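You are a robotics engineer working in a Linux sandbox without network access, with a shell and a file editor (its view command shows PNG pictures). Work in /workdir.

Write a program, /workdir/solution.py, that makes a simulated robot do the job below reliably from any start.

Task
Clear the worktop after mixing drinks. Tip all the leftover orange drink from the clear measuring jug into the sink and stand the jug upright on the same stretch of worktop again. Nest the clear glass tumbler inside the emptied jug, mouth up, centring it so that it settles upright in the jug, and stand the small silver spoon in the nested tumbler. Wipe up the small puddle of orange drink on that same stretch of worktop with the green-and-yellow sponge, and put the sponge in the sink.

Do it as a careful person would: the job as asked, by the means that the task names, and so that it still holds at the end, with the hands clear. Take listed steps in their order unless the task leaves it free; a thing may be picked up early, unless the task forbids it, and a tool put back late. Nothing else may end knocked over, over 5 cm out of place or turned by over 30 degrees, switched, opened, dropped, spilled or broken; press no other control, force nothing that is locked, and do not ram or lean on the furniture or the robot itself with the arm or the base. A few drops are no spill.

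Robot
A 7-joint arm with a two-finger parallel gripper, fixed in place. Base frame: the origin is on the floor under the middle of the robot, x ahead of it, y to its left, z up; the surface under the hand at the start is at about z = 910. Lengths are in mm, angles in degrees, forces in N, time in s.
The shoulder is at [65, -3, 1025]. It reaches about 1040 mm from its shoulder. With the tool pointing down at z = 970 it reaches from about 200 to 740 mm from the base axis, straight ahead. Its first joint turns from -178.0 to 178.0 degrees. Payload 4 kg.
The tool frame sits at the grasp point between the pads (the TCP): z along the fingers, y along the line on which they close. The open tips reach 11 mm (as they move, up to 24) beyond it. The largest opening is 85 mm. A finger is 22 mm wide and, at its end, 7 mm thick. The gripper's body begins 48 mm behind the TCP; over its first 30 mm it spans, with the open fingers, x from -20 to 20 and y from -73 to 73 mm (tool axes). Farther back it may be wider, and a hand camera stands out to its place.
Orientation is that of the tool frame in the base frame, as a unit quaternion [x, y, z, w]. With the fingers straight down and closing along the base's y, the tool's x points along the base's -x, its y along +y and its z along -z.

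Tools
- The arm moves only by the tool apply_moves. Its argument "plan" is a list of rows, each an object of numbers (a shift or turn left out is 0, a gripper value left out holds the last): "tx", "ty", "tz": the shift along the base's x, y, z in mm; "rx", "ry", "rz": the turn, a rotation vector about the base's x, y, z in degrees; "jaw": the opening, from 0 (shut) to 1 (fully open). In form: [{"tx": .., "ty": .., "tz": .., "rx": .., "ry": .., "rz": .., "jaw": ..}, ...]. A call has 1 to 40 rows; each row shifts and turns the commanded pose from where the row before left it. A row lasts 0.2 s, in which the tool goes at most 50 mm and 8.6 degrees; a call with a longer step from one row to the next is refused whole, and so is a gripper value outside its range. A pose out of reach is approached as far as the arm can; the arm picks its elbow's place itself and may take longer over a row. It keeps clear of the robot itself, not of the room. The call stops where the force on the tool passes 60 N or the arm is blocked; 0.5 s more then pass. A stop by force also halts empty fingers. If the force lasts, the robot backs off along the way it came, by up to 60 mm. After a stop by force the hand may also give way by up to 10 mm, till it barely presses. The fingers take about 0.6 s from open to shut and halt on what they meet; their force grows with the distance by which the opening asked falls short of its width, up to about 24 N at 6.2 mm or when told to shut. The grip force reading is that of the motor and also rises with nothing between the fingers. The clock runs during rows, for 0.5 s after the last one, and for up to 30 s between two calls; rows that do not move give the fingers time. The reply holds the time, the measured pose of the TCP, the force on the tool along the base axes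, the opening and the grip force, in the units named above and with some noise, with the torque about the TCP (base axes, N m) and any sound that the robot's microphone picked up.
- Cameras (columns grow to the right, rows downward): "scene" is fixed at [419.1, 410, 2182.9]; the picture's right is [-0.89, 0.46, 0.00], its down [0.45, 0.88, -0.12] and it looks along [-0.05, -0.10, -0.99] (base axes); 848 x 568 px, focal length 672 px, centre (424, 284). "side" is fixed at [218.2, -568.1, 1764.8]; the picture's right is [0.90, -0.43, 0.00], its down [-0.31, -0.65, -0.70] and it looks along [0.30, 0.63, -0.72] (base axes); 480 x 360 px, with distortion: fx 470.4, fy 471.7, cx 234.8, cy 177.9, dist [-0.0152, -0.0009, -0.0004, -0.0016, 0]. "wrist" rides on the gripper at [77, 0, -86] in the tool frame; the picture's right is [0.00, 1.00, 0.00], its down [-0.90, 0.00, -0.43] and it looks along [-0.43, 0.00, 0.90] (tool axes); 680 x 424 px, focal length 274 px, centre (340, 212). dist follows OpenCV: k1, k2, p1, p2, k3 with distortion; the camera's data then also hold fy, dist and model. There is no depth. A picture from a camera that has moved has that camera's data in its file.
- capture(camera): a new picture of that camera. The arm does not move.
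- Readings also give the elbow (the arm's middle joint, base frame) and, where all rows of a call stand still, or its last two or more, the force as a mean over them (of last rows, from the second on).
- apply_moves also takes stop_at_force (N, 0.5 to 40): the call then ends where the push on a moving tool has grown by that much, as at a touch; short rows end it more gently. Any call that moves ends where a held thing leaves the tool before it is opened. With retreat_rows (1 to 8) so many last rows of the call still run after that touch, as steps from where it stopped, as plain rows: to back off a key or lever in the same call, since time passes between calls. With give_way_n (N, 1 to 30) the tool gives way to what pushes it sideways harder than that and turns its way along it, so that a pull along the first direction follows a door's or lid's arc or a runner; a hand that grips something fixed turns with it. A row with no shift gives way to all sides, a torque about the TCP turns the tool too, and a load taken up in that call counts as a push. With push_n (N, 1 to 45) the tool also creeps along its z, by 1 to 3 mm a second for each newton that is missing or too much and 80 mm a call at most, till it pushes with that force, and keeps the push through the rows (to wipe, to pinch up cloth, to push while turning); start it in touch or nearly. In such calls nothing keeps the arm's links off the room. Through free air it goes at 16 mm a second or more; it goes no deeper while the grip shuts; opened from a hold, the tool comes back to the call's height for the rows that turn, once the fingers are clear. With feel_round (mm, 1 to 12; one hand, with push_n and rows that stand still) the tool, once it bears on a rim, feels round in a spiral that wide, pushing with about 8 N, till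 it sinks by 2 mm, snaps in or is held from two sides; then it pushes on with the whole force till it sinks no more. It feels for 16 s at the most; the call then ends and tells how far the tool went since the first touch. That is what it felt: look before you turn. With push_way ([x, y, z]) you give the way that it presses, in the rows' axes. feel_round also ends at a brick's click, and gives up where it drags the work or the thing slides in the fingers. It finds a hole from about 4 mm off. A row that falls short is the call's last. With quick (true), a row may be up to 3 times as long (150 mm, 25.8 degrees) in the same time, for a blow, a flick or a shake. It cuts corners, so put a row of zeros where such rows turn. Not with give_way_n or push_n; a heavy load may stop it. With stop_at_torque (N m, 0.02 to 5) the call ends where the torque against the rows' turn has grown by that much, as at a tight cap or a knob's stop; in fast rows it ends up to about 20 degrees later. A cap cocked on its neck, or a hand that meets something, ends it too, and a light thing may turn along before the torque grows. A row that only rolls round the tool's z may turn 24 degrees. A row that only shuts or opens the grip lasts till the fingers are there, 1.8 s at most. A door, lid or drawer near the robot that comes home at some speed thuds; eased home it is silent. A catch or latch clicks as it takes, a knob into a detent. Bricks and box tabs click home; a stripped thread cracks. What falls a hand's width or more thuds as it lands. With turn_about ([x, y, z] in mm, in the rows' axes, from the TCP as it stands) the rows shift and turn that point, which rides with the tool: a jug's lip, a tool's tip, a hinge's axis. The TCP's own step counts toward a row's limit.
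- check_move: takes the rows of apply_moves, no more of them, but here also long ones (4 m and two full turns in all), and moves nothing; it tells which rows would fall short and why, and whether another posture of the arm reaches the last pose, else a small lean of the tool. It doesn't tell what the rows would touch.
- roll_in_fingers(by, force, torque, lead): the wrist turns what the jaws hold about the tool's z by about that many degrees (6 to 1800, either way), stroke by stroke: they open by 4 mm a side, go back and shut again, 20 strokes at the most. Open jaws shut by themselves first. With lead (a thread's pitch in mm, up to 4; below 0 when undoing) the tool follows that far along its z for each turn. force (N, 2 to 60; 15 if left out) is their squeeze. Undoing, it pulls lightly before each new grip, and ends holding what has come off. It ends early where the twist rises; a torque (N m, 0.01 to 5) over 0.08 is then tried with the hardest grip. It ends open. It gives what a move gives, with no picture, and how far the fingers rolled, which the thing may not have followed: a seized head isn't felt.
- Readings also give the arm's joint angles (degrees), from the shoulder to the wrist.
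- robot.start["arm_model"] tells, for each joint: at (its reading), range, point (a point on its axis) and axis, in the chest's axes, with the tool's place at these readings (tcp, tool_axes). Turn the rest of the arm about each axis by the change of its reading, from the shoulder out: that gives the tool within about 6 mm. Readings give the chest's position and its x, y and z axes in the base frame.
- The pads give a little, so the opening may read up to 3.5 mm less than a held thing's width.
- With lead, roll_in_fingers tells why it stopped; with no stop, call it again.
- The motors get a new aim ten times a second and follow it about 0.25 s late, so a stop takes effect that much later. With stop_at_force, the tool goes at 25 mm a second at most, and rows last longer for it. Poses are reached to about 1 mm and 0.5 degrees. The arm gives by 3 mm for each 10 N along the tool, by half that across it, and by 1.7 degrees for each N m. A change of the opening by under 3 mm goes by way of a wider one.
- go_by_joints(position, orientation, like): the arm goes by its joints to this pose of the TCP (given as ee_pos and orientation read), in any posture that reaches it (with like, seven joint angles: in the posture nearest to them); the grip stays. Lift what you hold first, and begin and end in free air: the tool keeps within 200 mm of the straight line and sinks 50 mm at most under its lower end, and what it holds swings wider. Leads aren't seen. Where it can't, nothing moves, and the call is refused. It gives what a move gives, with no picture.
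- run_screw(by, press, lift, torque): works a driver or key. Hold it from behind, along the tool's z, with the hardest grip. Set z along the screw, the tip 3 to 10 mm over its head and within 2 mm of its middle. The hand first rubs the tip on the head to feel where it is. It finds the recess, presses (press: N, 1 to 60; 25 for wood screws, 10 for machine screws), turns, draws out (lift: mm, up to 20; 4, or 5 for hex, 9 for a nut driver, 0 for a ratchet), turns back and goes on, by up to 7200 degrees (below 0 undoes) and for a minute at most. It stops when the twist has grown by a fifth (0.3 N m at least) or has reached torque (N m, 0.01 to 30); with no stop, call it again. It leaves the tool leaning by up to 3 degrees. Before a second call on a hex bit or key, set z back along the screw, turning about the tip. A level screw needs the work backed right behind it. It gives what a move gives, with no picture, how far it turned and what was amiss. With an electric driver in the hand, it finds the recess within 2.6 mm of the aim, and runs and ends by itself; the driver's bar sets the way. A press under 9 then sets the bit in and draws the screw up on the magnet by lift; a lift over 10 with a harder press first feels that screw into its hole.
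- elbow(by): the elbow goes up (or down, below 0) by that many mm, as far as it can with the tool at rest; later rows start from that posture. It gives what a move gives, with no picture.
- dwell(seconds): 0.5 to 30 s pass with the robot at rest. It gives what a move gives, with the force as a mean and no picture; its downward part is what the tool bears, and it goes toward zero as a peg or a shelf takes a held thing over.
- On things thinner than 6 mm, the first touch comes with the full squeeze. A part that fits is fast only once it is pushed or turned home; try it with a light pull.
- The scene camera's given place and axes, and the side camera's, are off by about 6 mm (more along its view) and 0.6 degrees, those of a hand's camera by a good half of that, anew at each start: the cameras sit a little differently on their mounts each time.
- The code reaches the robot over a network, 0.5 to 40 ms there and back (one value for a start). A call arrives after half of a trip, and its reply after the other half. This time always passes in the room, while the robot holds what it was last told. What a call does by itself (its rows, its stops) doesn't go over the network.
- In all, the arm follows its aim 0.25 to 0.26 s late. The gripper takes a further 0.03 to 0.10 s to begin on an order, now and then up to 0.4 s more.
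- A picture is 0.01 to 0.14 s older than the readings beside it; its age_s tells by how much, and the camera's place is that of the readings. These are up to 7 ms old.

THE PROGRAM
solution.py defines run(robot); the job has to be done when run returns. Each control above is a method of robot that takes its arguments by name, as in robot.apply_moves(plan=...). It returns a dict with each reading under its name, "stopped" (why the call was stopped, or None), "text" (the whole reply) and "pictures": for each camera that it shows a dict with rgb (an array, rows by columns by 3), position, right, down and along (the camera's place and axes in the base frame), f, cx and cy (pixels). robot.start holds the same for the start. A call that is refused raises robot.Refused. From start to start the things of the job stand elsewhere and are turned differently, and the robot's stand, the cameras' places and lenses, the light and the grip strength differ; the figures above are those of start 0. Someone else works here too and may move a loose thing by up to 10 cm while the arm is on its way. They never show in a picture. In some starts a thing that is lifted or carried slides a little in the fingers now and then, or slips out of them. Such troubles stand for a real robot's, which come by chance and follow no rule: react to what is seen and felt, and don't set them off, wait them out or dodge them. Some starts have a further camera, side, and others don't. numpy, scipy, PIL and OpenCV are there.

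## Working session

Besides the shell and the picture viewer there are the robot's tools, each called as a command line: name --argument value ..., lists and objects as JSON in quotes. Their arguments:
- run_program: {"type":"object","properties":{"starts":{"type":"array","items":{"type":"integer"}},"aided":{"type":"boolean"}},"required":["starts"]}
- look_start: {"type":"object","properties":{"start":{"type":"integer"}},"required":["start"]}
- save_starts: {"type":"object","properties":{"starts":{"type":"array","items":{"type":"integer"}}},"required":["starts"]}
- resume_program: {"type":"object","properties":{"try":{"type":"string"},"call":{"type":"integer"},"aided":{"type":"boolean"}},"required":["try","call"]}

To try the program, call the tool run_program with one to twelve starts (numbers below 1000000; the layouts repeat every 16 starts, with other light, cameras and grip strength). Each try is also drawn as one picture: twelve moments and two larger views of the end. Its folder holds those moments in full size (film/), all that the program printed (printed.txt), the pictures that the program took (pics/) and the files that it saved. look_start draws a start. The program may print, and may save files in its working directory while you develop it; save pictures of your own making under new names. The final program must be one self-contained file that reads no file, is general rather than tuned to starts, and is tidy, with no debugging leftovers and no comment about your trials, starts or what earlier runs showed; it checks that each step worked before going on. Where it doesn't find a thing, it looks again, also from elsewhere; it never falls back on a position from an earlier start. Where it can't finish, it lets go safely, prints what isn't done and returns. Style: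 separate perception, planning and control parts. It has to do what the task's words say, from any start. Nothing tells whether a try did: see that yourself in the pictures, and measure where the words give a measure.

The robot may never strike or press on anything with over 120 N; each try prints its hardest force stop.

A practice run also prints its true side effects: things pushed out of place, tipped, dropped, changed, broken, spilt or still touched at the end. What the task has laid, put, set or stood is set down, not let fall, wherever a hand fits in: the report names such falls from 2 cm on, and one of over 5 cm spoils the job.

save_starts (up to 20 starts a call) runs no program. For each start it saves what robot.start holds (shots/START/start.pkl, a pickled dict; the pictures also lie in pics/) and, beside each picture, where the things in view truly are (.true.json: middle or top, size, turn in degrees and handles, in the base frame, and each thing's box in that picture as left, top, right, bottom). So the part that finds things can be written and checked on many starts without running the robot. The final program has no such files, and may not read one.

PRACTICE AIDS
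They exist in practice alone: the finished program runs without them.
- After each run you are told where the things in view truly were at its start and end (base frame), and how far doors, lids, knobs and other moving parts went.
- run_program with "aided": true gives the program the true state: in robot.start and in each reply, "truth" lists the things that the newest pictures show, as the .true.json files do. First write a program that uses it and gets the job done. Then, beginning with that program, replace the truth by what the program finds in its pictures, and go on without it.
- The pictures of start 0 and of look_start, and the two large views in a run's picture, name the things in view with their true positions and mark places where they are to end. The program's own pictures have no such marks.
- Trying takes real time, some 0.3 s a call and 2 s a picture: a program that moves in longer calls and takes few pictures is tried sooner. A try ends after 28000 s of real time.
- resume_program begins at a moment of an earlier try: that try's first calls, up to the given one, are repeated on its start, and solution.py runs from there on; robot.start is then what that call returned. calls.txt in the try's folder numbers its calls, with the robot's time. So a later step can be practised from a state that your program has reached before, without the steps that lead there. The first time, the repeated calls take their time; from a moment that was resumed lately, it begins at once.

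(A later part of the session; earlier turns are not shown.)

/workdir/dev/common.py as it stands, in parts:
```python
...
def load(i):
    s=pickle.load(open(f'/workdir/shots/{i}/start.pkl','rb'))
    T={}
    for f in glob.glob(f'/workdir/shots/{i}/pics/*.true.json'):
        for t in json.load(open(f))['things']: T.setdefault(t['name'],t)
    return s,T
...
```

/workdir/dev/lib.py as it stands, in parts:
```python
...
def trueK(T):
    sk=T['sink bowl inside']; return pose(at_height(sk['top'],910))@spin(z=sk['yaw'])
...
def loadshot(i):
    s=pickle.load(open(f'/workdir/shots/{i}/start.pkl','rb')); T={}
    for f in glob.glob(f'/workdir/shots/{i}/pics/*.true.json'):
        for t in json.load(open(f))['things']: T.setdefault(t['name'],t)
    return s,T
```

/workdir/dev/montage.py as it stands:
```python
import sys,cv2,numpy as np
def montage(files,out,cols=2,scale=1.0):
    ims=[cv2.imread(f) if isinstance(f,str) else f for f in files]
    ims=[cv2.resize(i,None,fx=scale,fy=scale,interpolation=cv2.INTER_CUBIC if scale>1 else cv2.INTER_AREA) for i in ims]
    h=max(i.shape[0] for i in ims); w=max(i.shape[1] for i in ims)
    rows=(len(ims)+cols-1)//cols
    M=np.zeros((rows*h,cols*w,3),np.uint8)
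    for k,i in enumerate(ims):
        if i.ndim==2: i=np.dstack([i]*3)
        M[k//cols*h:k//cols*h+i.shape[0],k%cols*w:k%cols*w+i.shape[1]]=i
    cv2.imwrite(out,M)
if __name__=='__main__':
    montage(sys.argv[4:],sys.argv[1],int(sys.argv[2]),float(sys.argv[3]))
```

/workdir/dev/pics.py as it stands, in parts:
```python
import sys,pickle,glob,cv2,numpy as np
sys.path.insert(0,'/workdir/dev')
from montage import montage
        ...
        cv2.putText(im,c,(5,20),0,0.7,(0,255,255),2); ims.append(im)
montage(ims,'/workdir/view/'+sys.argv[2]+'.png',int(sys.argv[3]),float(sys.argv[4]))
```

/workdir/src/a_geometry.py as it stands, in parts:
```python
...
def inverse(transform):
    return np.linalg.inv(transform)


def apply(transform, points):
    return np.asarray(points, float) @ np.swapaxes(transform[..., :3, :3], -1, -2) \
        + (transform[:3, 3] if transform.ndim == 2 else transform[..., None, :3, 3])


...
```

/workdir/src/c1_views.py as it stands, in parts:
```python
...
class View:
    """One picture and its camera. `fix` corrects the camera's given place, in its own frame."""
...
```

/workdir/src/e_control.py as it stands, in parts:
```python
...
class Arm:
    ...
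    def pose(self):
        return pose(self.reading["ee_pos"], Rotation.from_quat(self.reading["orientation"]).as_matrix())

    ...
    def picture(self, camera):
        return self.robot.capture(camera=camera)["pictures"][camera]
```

```bash
cd /workdir; cat > dev/tags.py <<'E'
import sys,pickle,glob,cv2,numpy as np
sys.path.insert(0,'/workdir/dev')
from montage import montage
# usage: tags.py out cols scale run:tag[,tag] ...
ims=[]
for a in sys.argv[4:]:
    r,tags=a.split(':'); L=pickle.load(open(sorted(glob.glob(f'/workdir/runs/*{r}/log.pkl'))[-1],'rb'))
    for t in tags.split(','):
        for i,(n,k,rep) in enumerate(L):
            if k.get('tag')==t or t==str(i):
                for p in rep['pictures'].values():
                    im=np.ascontiguousarray(np.asarray(p['rgb'],np.uint8)[...,::-1]); im=cv2.resize(im,(680,im.shape[0]*680//im.shape[1]),interpolation=cv2.INTER_AREA); cv2.putText(im,f'{r} {i} {t}',(5,20),0,0.7,(0,255,255),2); ims.append(im)
montage(ims,'/workdir/view/'+sys.argv[1]+'.png',int(sys.argv[2]),float(sys.argv[3]))
E
python3 dev/tags.py a 3 0.8 "start17:standoff spoon,near spoon,trouble,gripped jug,poured,over place jug" "start31:gripped jug,poured,over place jug" "start22:lifted jug,trouble" "start16:trouble"; sed -n '/TAG poured/,/TAG check jug/p' runs/008_start17/printed.txt | cut -c1-170;  sed -n '/TAG poured/,/TAG check jug/p' runs/008_start31/printed.txt | cut -c1-170; grep -B1 -A1 "T spoon" runs/008_start17/printed.txt | head; python3 - <<'E'
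import pickle
L=pickle.load(open('/workdir/runs/008_start17/log.pkl','rb'))
for i,(n,k,r) in enumerate(L):
    for t in r.get('truth') or []:
        if t['name']=='spoon' and i>70 and n=='capture': print(i,k,t['centre'],t['yaw'],t['tilt'])
print(pickle.load(open('/workdir/runs/008_start22/log.pkl','rb'))[29][2]['text'][-900:])
E
```

```text
   TAG poured
   HELD jug [-21.4 -40.3  67.6] 3 w 5.3
42 apply 77.3 [492.1, 51.8, 1067.2] F [0.1, 0.1, -2.0] [-0.05, 0.09, 0.01] w 3.7 37.3 q [10, 0, -6, 111, 19, 43, -44] 
43 capture {'camera': 'wrist'}
   TAG over place jug
   HELD jug [ -5.2 -40.3  75.6] 18 w 3.7
44 apply 78.9 [492.7, 53.0, 1061.3] F [-0.2, 0.2, 0.3] [-0.06, 0.04, -0.01] w 3.7 37.3 q [10, 0, -6, 112, 19, 42, -45] stopped in row 5: the force on the tool changed by 
45 apply 79.8 [492.8, 53.1, 1061.4] F [0.2, -0.6, 0.4] [0.02, 0.06, -0.01] w 34.0 0.0 q [10, 0, -6, 112, 19, 42, -45] 
46 dwell 80.8 [492.8, 53.1, 1061.4] F [0.6, 0.2, 1.0] [0.04, -0.01, 0.0] w 34.0 0.2 q [10, 0, -6, 112, 19, 42, -45] 
47 apply 82.9 [476.2, 56.0, 1120.3] F [0.0, 0.9, -1.4] [-0.01, 0.01, -0.02] w 34.0 0.0 q [10, -4, -6, 105, 16, 53, -41] 
48 capture {'camera': 'wrist'}
   TAG released jug
49 capture {'camera': 'scene'}
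   MOVED jug [ 30.9 -21.6   0. ] -13.101691445147452
   T jug {'centre': [544.0, 70.0, 982.0], 'yaw': -90.0, 'tilt': 0, 'foot_top_z': [910.0, 1055.0]}
   T jug {'centre': [544.0, 70.0, 982.0], 'yaw': -90.0, 'tilt': 0, 'foot_top_z': [910.0, 1055.0]}
50 go_by 85.8 [500.4, 76.5, 1133.3] F [-1.2, -0.7, 0.4] [-0.05, 0.01, 0.03] w 34.0 0.0 q [7, 4, -2, 89, 0, 67, 0] 
51 capture {'camera': 'wrist'}
   TAG check jug
   TAG poured
   HELD jug [ -6.4 -41.4  71.3] 1 w 4.6
40 apply 70.4 [576.4, -195.6, 1069.4] F [0.0, -1.5, -1.4] [-0.06, 0.07, 0.0] w 3.4 25.9 q [-14, 22, 12, 77, -7, 66, -4] 
41 capture {'camera': 'wrist'}
   TAG over place jug
   HELD jug [ -3.8 -40.8  72.6] 4 w 3.4
42 apply 72.7 [575.6, -196.2, 1053.9] F [0.4, 1.5, -0.8] [-0.06, 0.03, -0.04] w 3.4 25.4 q [-14, 23, 12, 79, -8, 64, -3] stopped in row 9: the force on the tool changed b
43 apply 73.7 [575.7, -196.3, 1054.0] F [-0.5, -0.4, -0.7] [0.0, -0.01, 0.0] w 33.9 0.1 q [-14, 22, 12, 79, -8, 64, -3] 
44 dwell 74.7 [575.7, -196.3, 1053.9] F [-0.7, 0.0, -0.9] [0.0, 0.04, 0.01] w 33.9 0.1 q [-14, 23, 12, 79, -8, 64, -3] 
45 apply 76.8 [569.0, -193.3, 1112.6] F [0.1, 0.3, -0.5] [0.02, 0.01, 0.01] w 33.9 0.1 q [-14, 21, 13, 71, -7, 74, -4] 
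46 capture {'camera': 'wrist'}
   TAG released jug
47 capture {'camera': 'scene'}
   MOVED jug [ 4.3 -3.   0. ] -11.862506838009892
   T jug {'centre': [612.0, -165.0, 982.0], 'yaw': -87.0, 'tilt': 0, 'foot_top_z': [910.0, 1055.0]}
   T jug {'centre': [612.0, -165.0, 982.0], 'yaw': -87.0, 'tilt': 0, 'foot_top_z': [910.0, 1055.0]}
48 go_by 78.1 [568.5, -139.2, 1133.5] F [0.1, 0.6, 0.3] [-0.02, -0.01, -0.01] w 33.9 0.0 q [-15, 15, 0, 76, 0, 70, 0] 
49 capture {'camera': 'wrist'}
   TAG check jug
   T tumbler {'centre': [545.0, 80.0, 960.0], 'yaw': 127.0, 'tilt': 0, 'foot_top_z': [914.0, 1006.0]}
   T spoon {'centre': [735.0, 28.0, 919.0], 'yaw': 59.0, 'tilt': 17, 'foot_top_z': [904.0, 934.0]}
   T sponge {'centre': [670.0, 450.0, 926.0], 'corners': [[712.0, 415.0, 913.0], [718.0, 474.0, 913.0], [629.0, 484.0, 939.0], [622.0, 425.0, 913.0]], 'top_z': 942.0}
71 {'camera': 'wrist', 'tag': 'nest low'} [688.0, 77.0, 919.0] 61.0 0
75 {'camera': 'wrist', 'tag': 'nested tumbler'} [688.0, 77.0, 919.0] 61.0 0
76 {'camera': 'scene'} [688.0, 77.0, 919.0] 61.0 0
81 {'camera': 'wrist', 'tag': 'standoff spoon'} [688.0, 77.0, 919.0] 61.0 0
82 {'camera': 'scene'} [688.0, 77.0, 919.0] 61.0 0
84 {'camera': 'wrist', 'tag': 'near spoon'} [735.0, 28.0, 919.0] 59.0 17
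90 {'camera': 'wrist', 'tag': 'trouble'} [735.0, 28.0, 919.0] 59.0 17
91 {'camera': 'scene'} [735.0, 28.0, 919.0] 59.0 17
clock: 37.3
ee_pos: [575.8, 292.9, 1093.3]
orientation: [0.91, 0.391, 0.136, -0.019]
contact_force: [-0.7, 0.0, 0.4]
torque: [-0.05, -0.06, -0.02]
grip_width: 0.0
grasp_force: 30.2
joint angles: [25.8, 27.8, -6.0, 63.5, 2.7, 73.0, 15.3]
elbow: [236.9, 80.3, 1398.1]
joints allow a turn about the tool's z of: [210.0, -180.0]
chest position: [-0.1, 0.2, 1024.8]
chest axes: [[1.0, 0.0001, 0.0001], [-0.0001, 1.0, 0.0], [-0.0001, 0.0, 1.0]]
stopped in row 10: the held thing left the tool; the commanded pose is now the measured one
```

View /workdir/view/a.png

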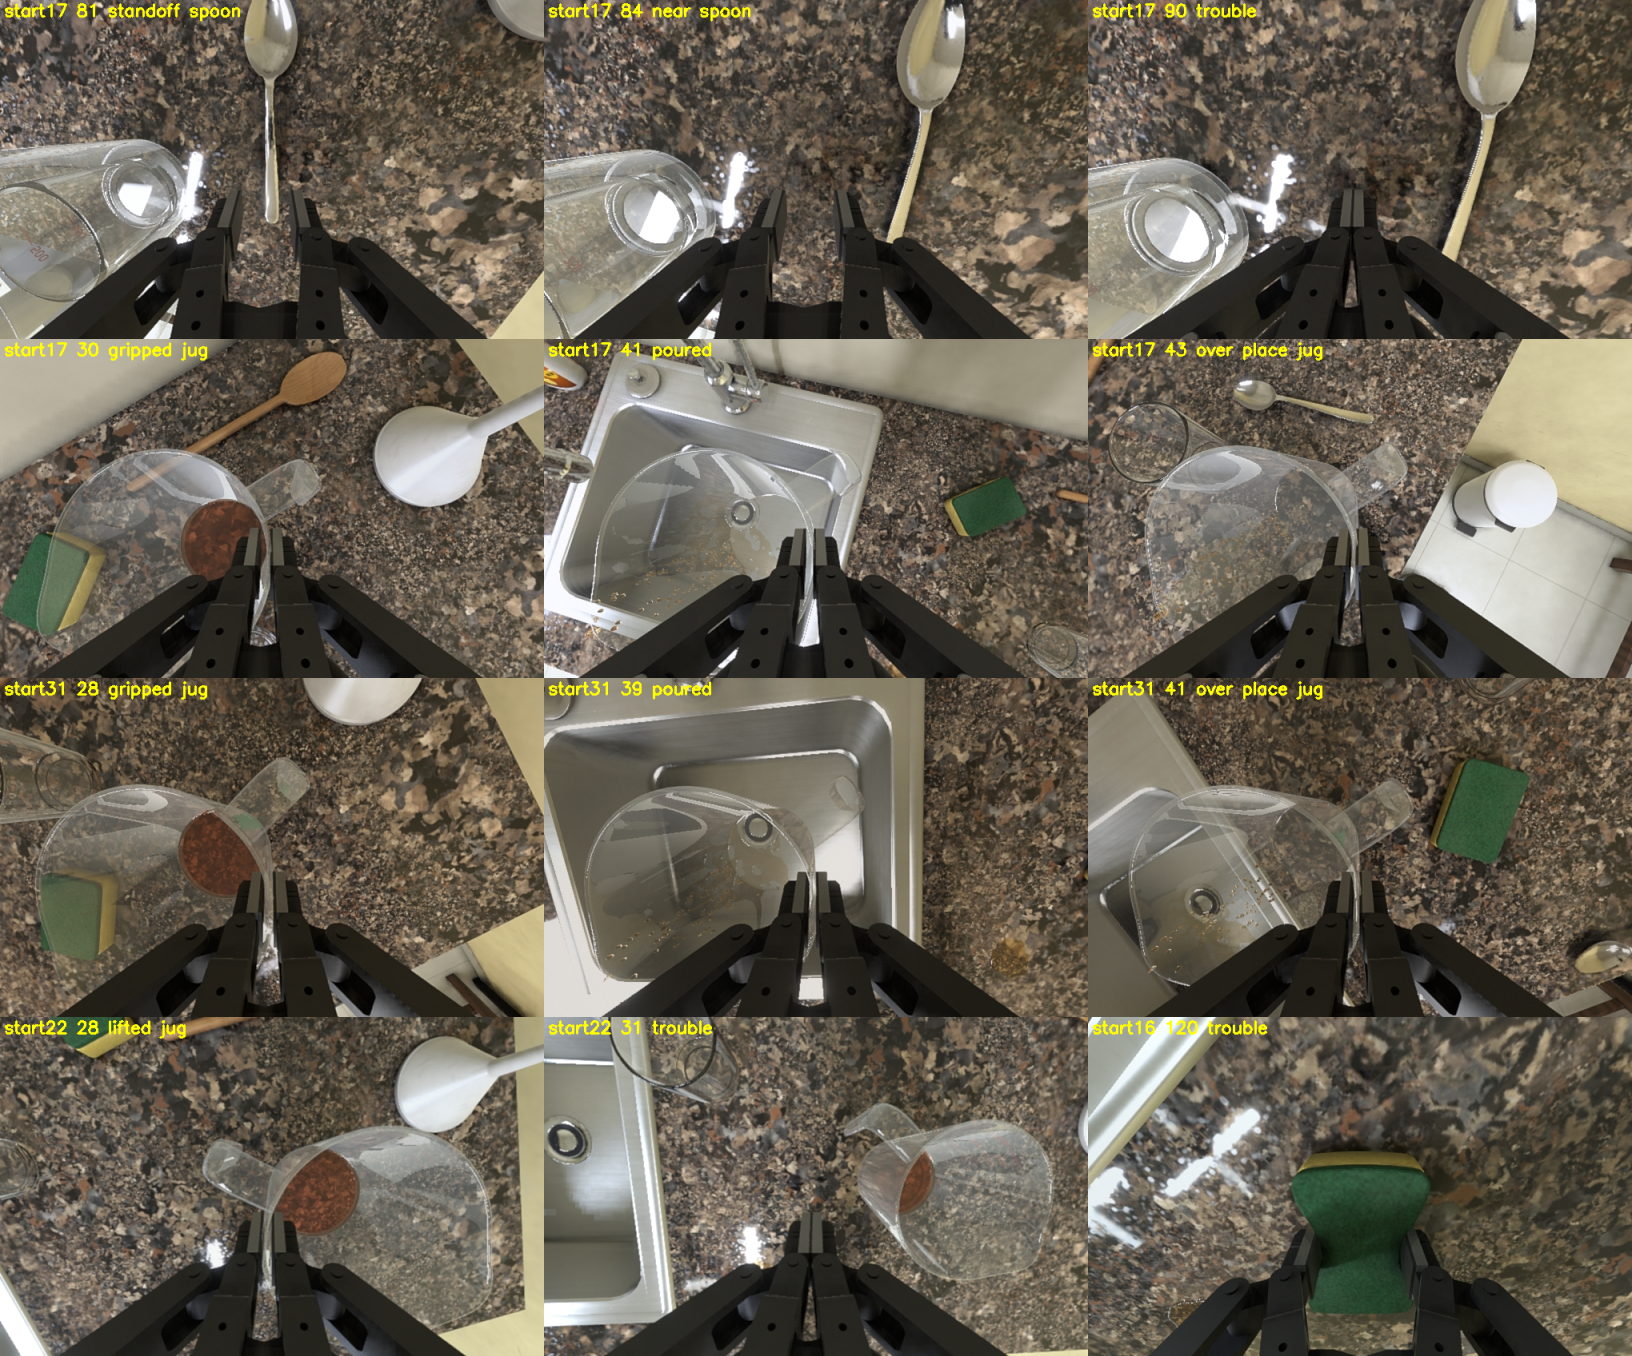

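```bash
cd /workdir; python3 dev/tags.py a 3 0.8 "start17:survey" "start22:survey"; cd dev; cat > t6.py <<'E'
from lib import *
for i in range(16):
    s,T=loadshot(i); tool=pose(s['ee_pos'],Rotation.from_quat(s['orientation']).as_matrix()); p=s['pictures']['wrist']; v=View(p,85); m=inverse(tool)@v.given; sc=s['pictures']['scene']
    print(i,m[:3,3],'pitch %.1f'%np.degrees(np.arctan2(-m[0,2],m[2,2])),'f',p['f'],p['cx'],p['cy'],p['rgb'].shape,'| scene',apply(inverse(trueK(T)),sc['position']),sc['f'],sc['rgb'].shape,[k for k in p if k not in('rgb','position','right','down','along','f','cx','cy')],[k for k in sc if k in ('dist','fy')], 'tcp',apply(inverse(trueK(T)),s['ee_pos']))
E
python3 t6.py
```

```text
0 [ 77.3  -0.4 -86.4] pitch 25.4 f 274.0 340.0 212.0 (424, 680, 3) | scene [ 256.8   -6.3 1272.9] 672.0 (568, 848, 3) ['age_s'] [] tcp [ 199.2 -219.8  357.7]
1 [ 76.9   1.  -86.6] pitch 25.6 f 274.0 340.0 212.0 (424, 680, 3) | scene [ 552.   -83.9 1267.4] 450.5 (568, 848, 3) ['age_s'] [] tcp [ 423.3 -199.8  336. ]
2 [ 77.5  -0.6 -86.3] pitch 25.5 f 274.0 340.0 212.0 (424, 680, 3) | scene [ 258.   100.2 1263.8] 594.8 (568, 848, 3) ['age_s'] [] tcp [ 314.  -216.5  366.2]
3 [ 76.7   0.6 -86.6] pitch 25.4 f 274.0 340.0 212.0 (424, 680, 3) | scene [ 109.    56.6 1248.9] 669.5 (568, 848, 3) ['age_s'] [] tcp [ 491.7 -254.9  356.8]
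4 [ 77.2   0.5 -86.6] pitch 25.4 f 274.0 340.0 212.0 (424, 680, 3) | scene [ 109.8  166.9 1225.9] 697.0 (568, 848, 3) ['age_s'] [] tcp [ 440.3 -253.4  336.4]
5 [ 76.9   0.3 -86.5] pitch 25.4 f 274.0 340.0 212.0 (424, 680, 3) | scene [ 205.  -122.  1274.3] 453.1 (568, 848, 3) ['age_s'] [] tcp [ 543.5 -441.1  364. ]
6 [ 77.4   0.4 -86.3] pitch 25.5 f 274.0 340.0 212.0 (424, 680, 3) | scene [ 765.3  -79.8 1213. ] 419.7 (568, 848, 3) ['age_s'] [] tcp [ 388.6 -205.1  336.2]
7 [ 75.9   0.5 -86.5] pitch 25.4 f 274.0 340.0 212.0 (424, 680, 3) | scene [ 614.4  -89.5 1268.2] 385.2 (568, 848, 3) ['age_s'] [] tcp [ 576.3 -456.   335.9]
8 [ 76.7  -0.7 -86.8] pitch 25.5 f 274.0 340.0 212.0 (424, 680, 3) | scene [ 401.4   48.  1277.2] 612.5 (568, 848, 3) ['age_s'] [] tcp [ 135.7 -272.3  335.9]
9 [ 76.2   0.3 -86.5] pitch 25.6 f 274.0 340.0 212.0 (424, 680, 3) | scene [ 685.8  110.1 1231. ] 631.8 (568, 848, 3) ['age_s'] [] tcp [ 113.8 -242.   336.2]
10 [ 77.   -0.6 -86.5] pitch 25.5 f 274.0 340.0 212.0 (424, 680, 3) | scene [ 172.   171.5 1245.6] 702.7 (568, 848, 3) ['age_s'] [] tcp [ 251.6 -220.6  336. ]
11 [ 76.6   0.7 -86.6] pitch 25.3 f 274.0 340.0 212.0 (424, 680, 3) | scene [  65.4 -269.5 1212.4] 554.8 (568, 848, 3) ['age_s'] [] tcp [ 516.1 -338.9  336. ]
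12 [ 76.5  -0.4 -86.3] pitch 25.6 f 274.0 340.0 212.0 (424, 680, 3) | scene [ 176.5  177.2 1238.2] 709.8 (568, 848, 3) ['age_s'] [] tcp [ 532.9 -230.5  336.2]
13 [ 75.9  -0.9 -86.6] pitch 25.5 f 274.0 340.0 212.0 (424, 680, 3) | scene [ 673.7  164.7 1224.7] 715.9 (568, 848, 3) ['age_s'] [] tcp [ 228.9 -133.4  336. ]
14 [ 77.4   0.3 -86.7] pitch 25.5 f 274.0 340.0 212.0 (424, 680, 3) | scene [ 750.    66.  1216.3] 543.0 (568, 848, 3) ['age_s'] [] tcp [ 400.8 -208.6  336. ]
15 [ 77.5  -0.8 -86.5] pitch 25.5 f 274.0 340.0 212.0 (424, 680, 3) | scene [ 654.4  142.8 1234.1] 680.3 (568, 848, 3) ['age_s'] [] tcp [  87.7 -233.9  335.9]
```

View /workdir/view/a.png

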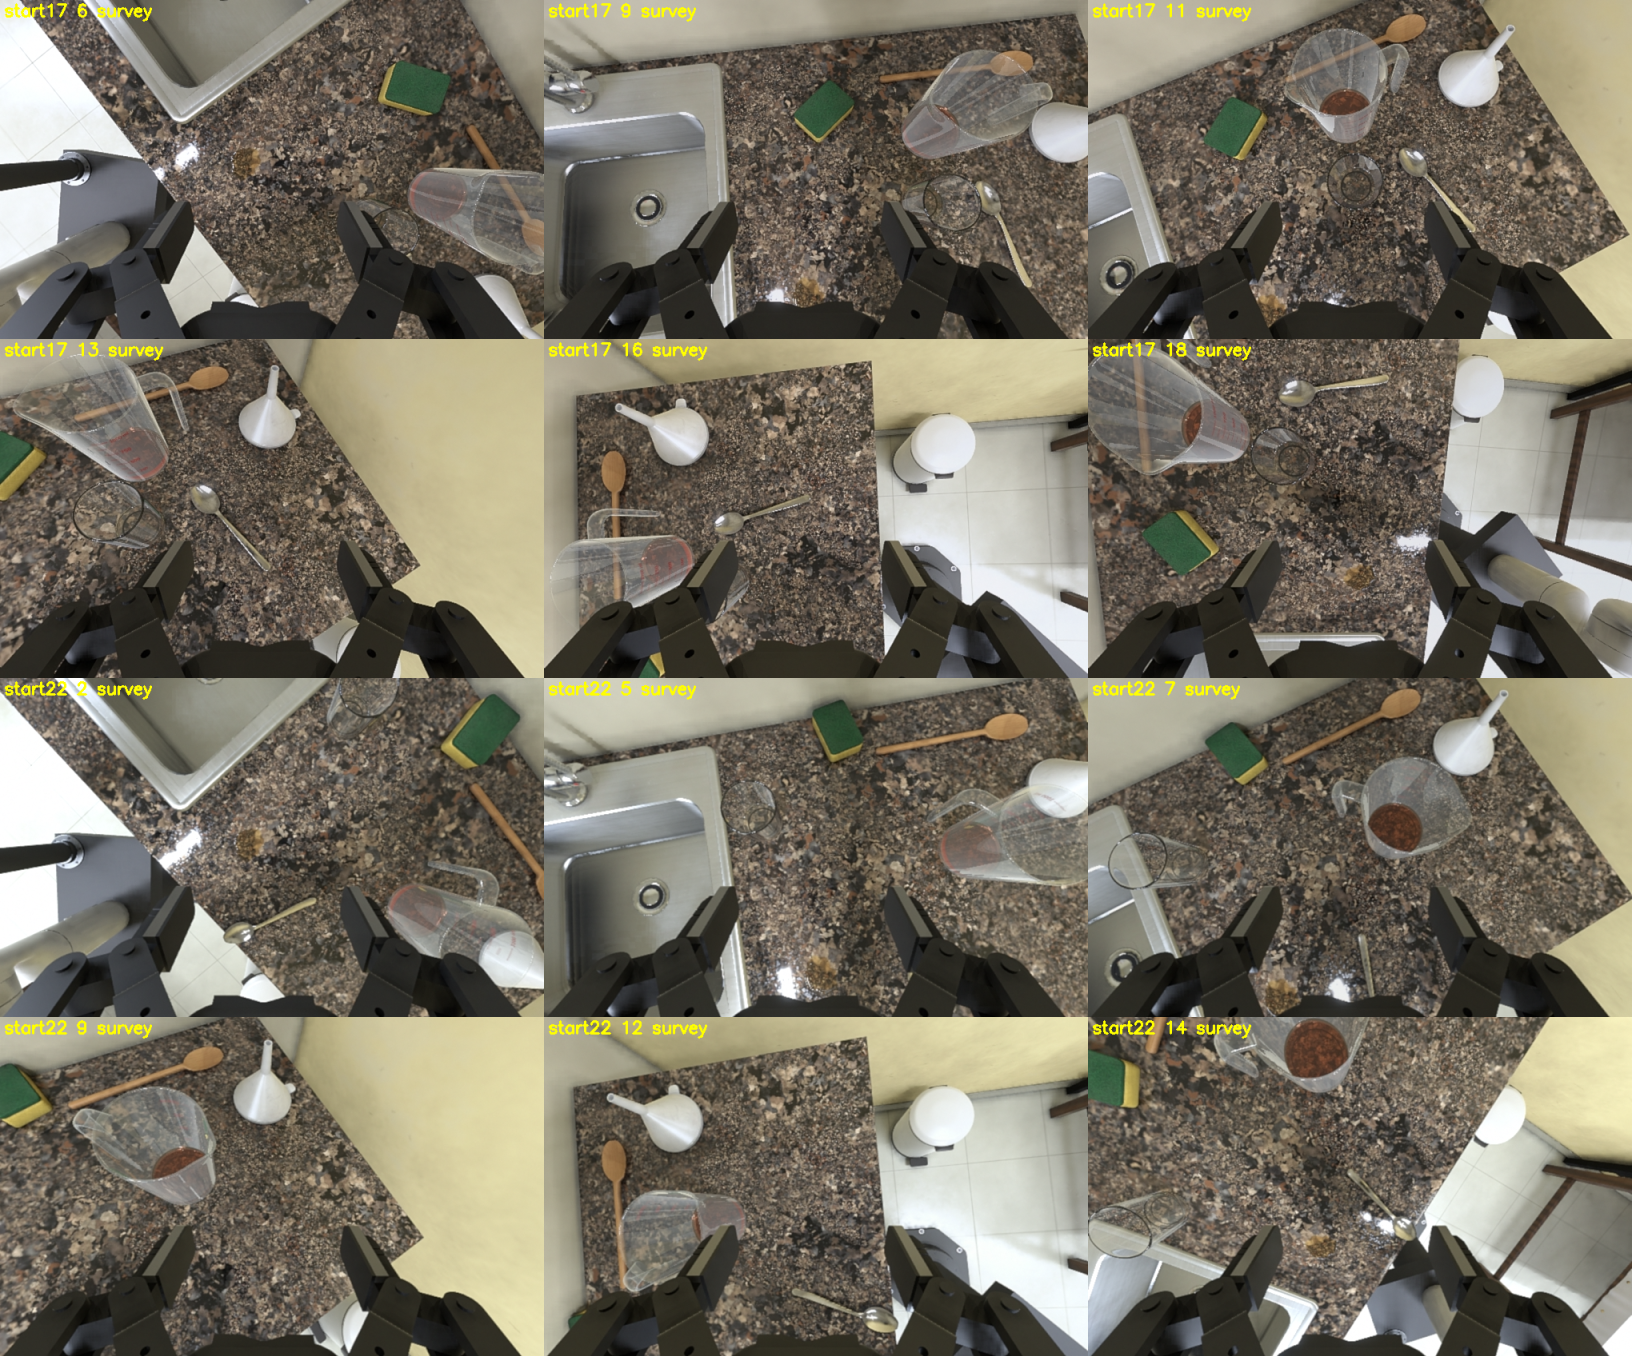

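```bash
cd /workdir && ls -la . src dev dev/x runs && wc -l src/* dev/x/* dev/*.py && cat src/a_geometry.py src/b_shapes.py
```

```text
.:
total 100
drwxr-xr-x 10 agent agent  4096 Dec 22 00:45 .
drwxr-xr-x 22 root  root   4096 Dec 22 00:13 ..
drwxr-xr-x  2 agent agent  4096 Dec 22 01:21 __pycache__
drwxr-xr-x  3 agent agent  4096 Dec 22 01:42 dev
drwxr-xr-x  2 agent agent  4096 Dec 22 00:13 pics
drwxr-xr-x 14 agent agent  4096 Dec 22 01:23 runs
drwxr-xr-x 18 agent agent  4096 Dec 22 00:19 shots
-rw-r--r--  1 agent agent 59048 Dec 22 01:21 solution.py
drwxr-xr-x  2 agent agent  4096 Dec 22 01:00 src
drwxr-xr-x  3 agent agent  4096 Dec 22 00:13 start0
drwxr-xr-x  2 agent agent  4096 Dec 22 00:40 view

dev:
total 72
drwxr-xr-x  3 agent agent 4096 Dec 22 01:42 .
drwxr-xr-x 10 agent agent 4096 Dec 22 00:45 ..
-rwxr-xr-x  1 agent agent  124 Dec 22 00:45 build.sh
-rw-r--r--  1 agent agent  952 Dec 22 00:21 common.py
-rw-r--r--  1 agent agent  489 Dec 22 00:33 kin_test.py
-rw-r--r--  1 agent agent 1820 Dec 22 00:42 lib.py
-rw-r--r--  1 agent agent  666 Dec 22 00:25 montage.py
-rw-r--r--  1 agent agent  688 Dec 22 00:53 pics.py
-rw-r--r--  1 agent agent 1134 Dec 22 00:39 t1.py
-rw-r--r--  1 agent agent 1362 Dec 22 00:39 t2.py
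-rw-r--r--  1 agent agent  562 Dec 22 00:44 t3.py
-rw-r--r--  1 agent agent  870 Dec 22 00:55 t4.py
-rw-r--r--  1 agent agent  752 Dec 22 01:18 t5.py
-rw-r--r--  1 agent agent  576 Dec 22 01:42 t6.py
-rw-r--r--  1 agent agent  780 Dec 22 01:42 tags.py
-rw-r--r--  1 agent agent 1917 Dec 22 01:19 tplan.py
-rw-r--r--  1 agent agent  850 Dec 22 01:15 tstress.py
drwxr-xr-x  2 agent agent 4096 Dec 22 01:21 x

dev/x:
total 48
drwxr-xr-x 2 agent agent 4096 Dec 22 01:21 .
drwxr-xr-x 3 agent agent 4096 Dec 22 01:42 ..
-rw-r--r-- 1 agent agent 2815 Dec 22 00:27 base.py
-rw-r--r-- 1 agent agent 1395 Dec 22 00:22 e1.py
-rw-r--r-- 1 agent agent 1394 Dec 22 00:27 e2.py
-rw-r--r-- 1 agent agent 2261 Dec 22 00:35 e3.py
-rw-r--r-- 1 agent agent 4702 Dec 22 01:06 e4.py
-rw-r--r-- 1 agent agent 3027 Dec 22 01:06 e5.py
-rw-r--r-- 1 agent agent 6732 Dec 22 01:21 job0.py
-rw-r--r-- 1 agent agent 1670 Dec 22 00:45 spy.py

runs:
total 56
drwxr-xr-x 14 agent agent 4096 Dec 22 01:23 .
drwxr-xr-x 10 agent agent 4096 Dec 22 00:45 ..
drwxr-xr-x  4 agent agent 4096 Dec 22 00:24 002_start0
drwxr-xr-x  4 agent agent 4096 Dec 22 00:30 003_start0
drwxr-xr-x  4 agent agent 4096 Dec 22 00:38 004_start9
drwxr-xr-x  4 agent agent 4096 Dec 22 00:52 005_start12
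drwxr-xr-x  4 agent agent 4096 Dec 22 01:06 006_start12
drwxr-xr-x  4 agent agent 4096 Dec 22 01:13 007_start12
drwxr-xr-x  4 agent agent 4096 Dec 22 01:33 008_start16
drwxr-xr-x  4 agent agent 4096 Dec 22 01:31 008_start17
drwxr-xr-x  4 agent agent 4096 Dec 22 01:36 008_start20
drwxr-xr-x  4 agent agent 4096 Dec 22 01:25 008_start22
drwxr-xr-x  4 agent agent 4096 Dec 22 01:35 008_start24
drwxr-xr-x  4 agent agent 4096 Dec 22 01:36 008_start31

src:
total 68
drwxr-xr-x  2 agent agent  4096 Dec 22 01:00 .
drwxr-xr-x 10 agent agent  4096 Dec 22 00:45 ..
-rw-r--r--  1 agent agent  3147 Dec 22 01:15 a_geometry.py
-rw-r--r--  1 agent agent  1649 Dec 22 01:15 b_shapes.py
-rw-r--r--  1 agent agent  8921 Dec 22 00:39 c1_views.py
-rw-r--r--  1 agent agent 12249 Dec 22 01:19 d_planning.py
-rw-r--r--  1 agent agent 20798 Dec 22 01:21 d_steps.py
-rw-r--r--  1 agent agent  3882 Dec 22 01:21 e_control.py
   93 src/a_geometry.py
   42 src/b_shapes.py
  200 src/c1_views.py
  227 src/d_planning.py
  325 src/d_steps.py
   98 src/e_control.py
   57 dev/x/base.py
   28 dev/x/e1.py
   23 dev/x/e2.py
   32 dev/x/e3.py
   61 dev/x/e4.py
   42 dev/x/e5.py
   95 dev/x/job0.py
   27 dev/x/spy.py
   20 dev/common.py
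    8 dev/kin_test.py
   33 dev/lib.py
   13 dev/montage.py
   12 dev/pics.py
   16 dev/t1.py
   21 dev/t2.py
    5 dev/t3.py
   16 dev/t4.py
   12 dev/t5.py
    4 dev/t6.py
   13 dev/tags.py
   25 dev/tplan.py
   13 dev/tstress.py
 1561 total
"""Clear the worktop: empty the jug, nest the tumbler, stand the spoon in it, wipe the puddle.

Parts: shapes and geometry, perception, planning, control, and the job itself.
Lengths are in mm, angles in degrees, forces in N.
"""
import itertools
from contextlib import suppress
from dataclasses import dataclass, field, replace

import cv2
import numpy as np
from scipy import ndimage, optimize
from scipy.spatial.transform import Rotation

# =============================================================================================
# Shapes and geometry
# =============================================================================================

UP = np.array([0.0, 0.0, 1.0])


def unit(v):
    return v / np.linalg.norm(v, axis=-1, keepdims=True)


def wrap(angle):
    return (np.asarray(angle) + 180.0) % 360.0 - 180.0


def heading(angle):
    """The level unit vector at this angle from the x axis."""
    a = np.radians(angle)
    return np.stack([np.cos(a), np.sin(a), np.zeros_like(a)], -1)


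def bearing(v):
    return np.degrees(np.arctan2(v[..., 1], v[..., 0]))


def at_height(point, z):
    return np.array([point[0], point[1], z], float)


def turn(vector):
    """Rotation matrices for rotation vectors, of any leading shape."""
    vector = np.asarray(vector, float)
    flat = Rotation.from_rotvec(vector.reshape(-1, 3), degrees=True).as_matrix()
    return flat.reshape(vector.shape[:-1] + (3, 3))


def turn_vector(matrix):
    matrix = np.asarray(matrix, float)
    flat = Rotation.from_matrix(matrix.reshape(-1, 3, 3)).as_rotvec(degrees=True)
    return flat.reshape(matrix.shape[:-2] + (3,))


def pose(position=(0, 0, 0), rotation=np.eye(3)):
    """4 x 4 transforms; leading shapes broadcast."""
    position, rotation = np.asarray(position, float), np.asarray(rotation, float)
    out = np.zeros(np.broadcast_shapes(position.shape[:-1], rotation.shape[:-2]) + (4, 4))
    out[..., :3, :3], out[..., :3, 3], out[..., 3, 3] = rotation, position, 1.0
    return out


def spin(x=0.0, y=0.0, z=0.0):
    """The transform that only turns, by this rotation vector."""
    return pose(rotation=turn(np.stack(np.broadcast_arrays(x, y, z), -1)))


def shift(x=0.0, y=0.0, z=0.0):
    return pose(np.stack(np.broadcast_arrays(x, y, z), -1))


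def inverse(transform):
    return np.linalg.inv(transform)


def apply(transform, points):
    return np.asarray(points, float) @ np.swapaxes(transform[..., :3, :3], -1, -2) \
        + (transform[:3, 3] if transform.ndim == 2 else transform[..., None, :3, 3])


def hand_down(yaw, tilt=0.0):
    """The tool pointing down with its camera toward `yaw`, the fingers leaning that way by `tilt`."""
    return spin(z=yaw) @ spin(y=-np.asarray(tilt, float)) @ spin(x=180.0)


def between(a, b, steps):
    """Poses on the straight way from a (left out) to b, along a new axis before the last two."""
    t = np.arange(1, steps + 1)[:, None] / steps
    a, b = a[..., None, :, :], b[..., None, :, :]
    swing = turn_vector(b[..., :3, :3] @ np.swapaxes(a[..., :3, :3], -1, -2))
    return pose(a[..., :3, 3] + t * (b[..., :3, 3] - a[..., :3, 3]), turn(t * swing) @ a[..., :3, :3])


# The kitchen frame has its origin over the middle of the sink's bowl, at worktop height. Its x
# runs along the worktop, away from the sink, and its y toward the back wall.
WORKTOP_Z = 910.0
FRONT_EDGE, BACK_WALL, FAR_END, SIDE_WALL = -311.0, 304.0, 1000.0, 1068.0
SINK_PLATE = (-268.0, 268.0, -223.0, 286.0)
SINK_HALF, SINK_DEPTH = np.array([218.0, 173.0]), 170.0
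TAP = [(0, 235, 35, 0, 470), (65, 235, 50, 0, 190)] + [(0, y, 28, 215, 470) for y in (45, 90, 135, 180)]

JUG_HEIGHT, JUG_RIM, JUG_FOOT, JUG_FLOOR = 145.0, 59.5, 50.0, 4.0
JUG_SPOUT, JUG_HANDLE = 72.5, 100.5              # from the axis; the spout is the jug's +x
JUG_FLARE = np.degrees(np.arctan2(JUG_RIM - JUG_FOOT, JUG_HEIGHT))
TUMBLER_HEIGHT, TUMBLER_RIM, TUMBLER_FOOT, TUMBLER_FLOOR = 92.0, 39.5, 34.0, 12.0
SPOON_LENGTH = 189.0                             # the bowl is the spoon's +x
SPONGE_SIZE = np.array([90.0, 61.0, 31.0])

CAMERA_ON_TOOL = np.array([77.0, 0.0, -86.0])
CAMERA_PITCH = 25.4
FULLY_OPEN = 85.0


def fingertip(opening):
    """How far the fingertips reach beyond the TCP: the fingers swing on links as they close."""
    return np.sqrt(57.5 ** 2 - (opening / 2 - 5.5) ** 2) - 33.0


@dataclass
class Things:
    """Where the things are. Each pose has its origin under the thing's middle and its z up."""
    kitchen: np.ndarray
    jug: np.ndarray = None
    tumbler: np.ndarray = None
    spoon: np.ndarray = None
    sponge: np.ndarray = None
    puddle: np.ndarray = None
    puddle_radius: float = 0.0
    bystanders: list = field(default_factory=list)       # x, y, radius, height

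    @property
    def level(self):
        return self.kitchen[2, 3]
```

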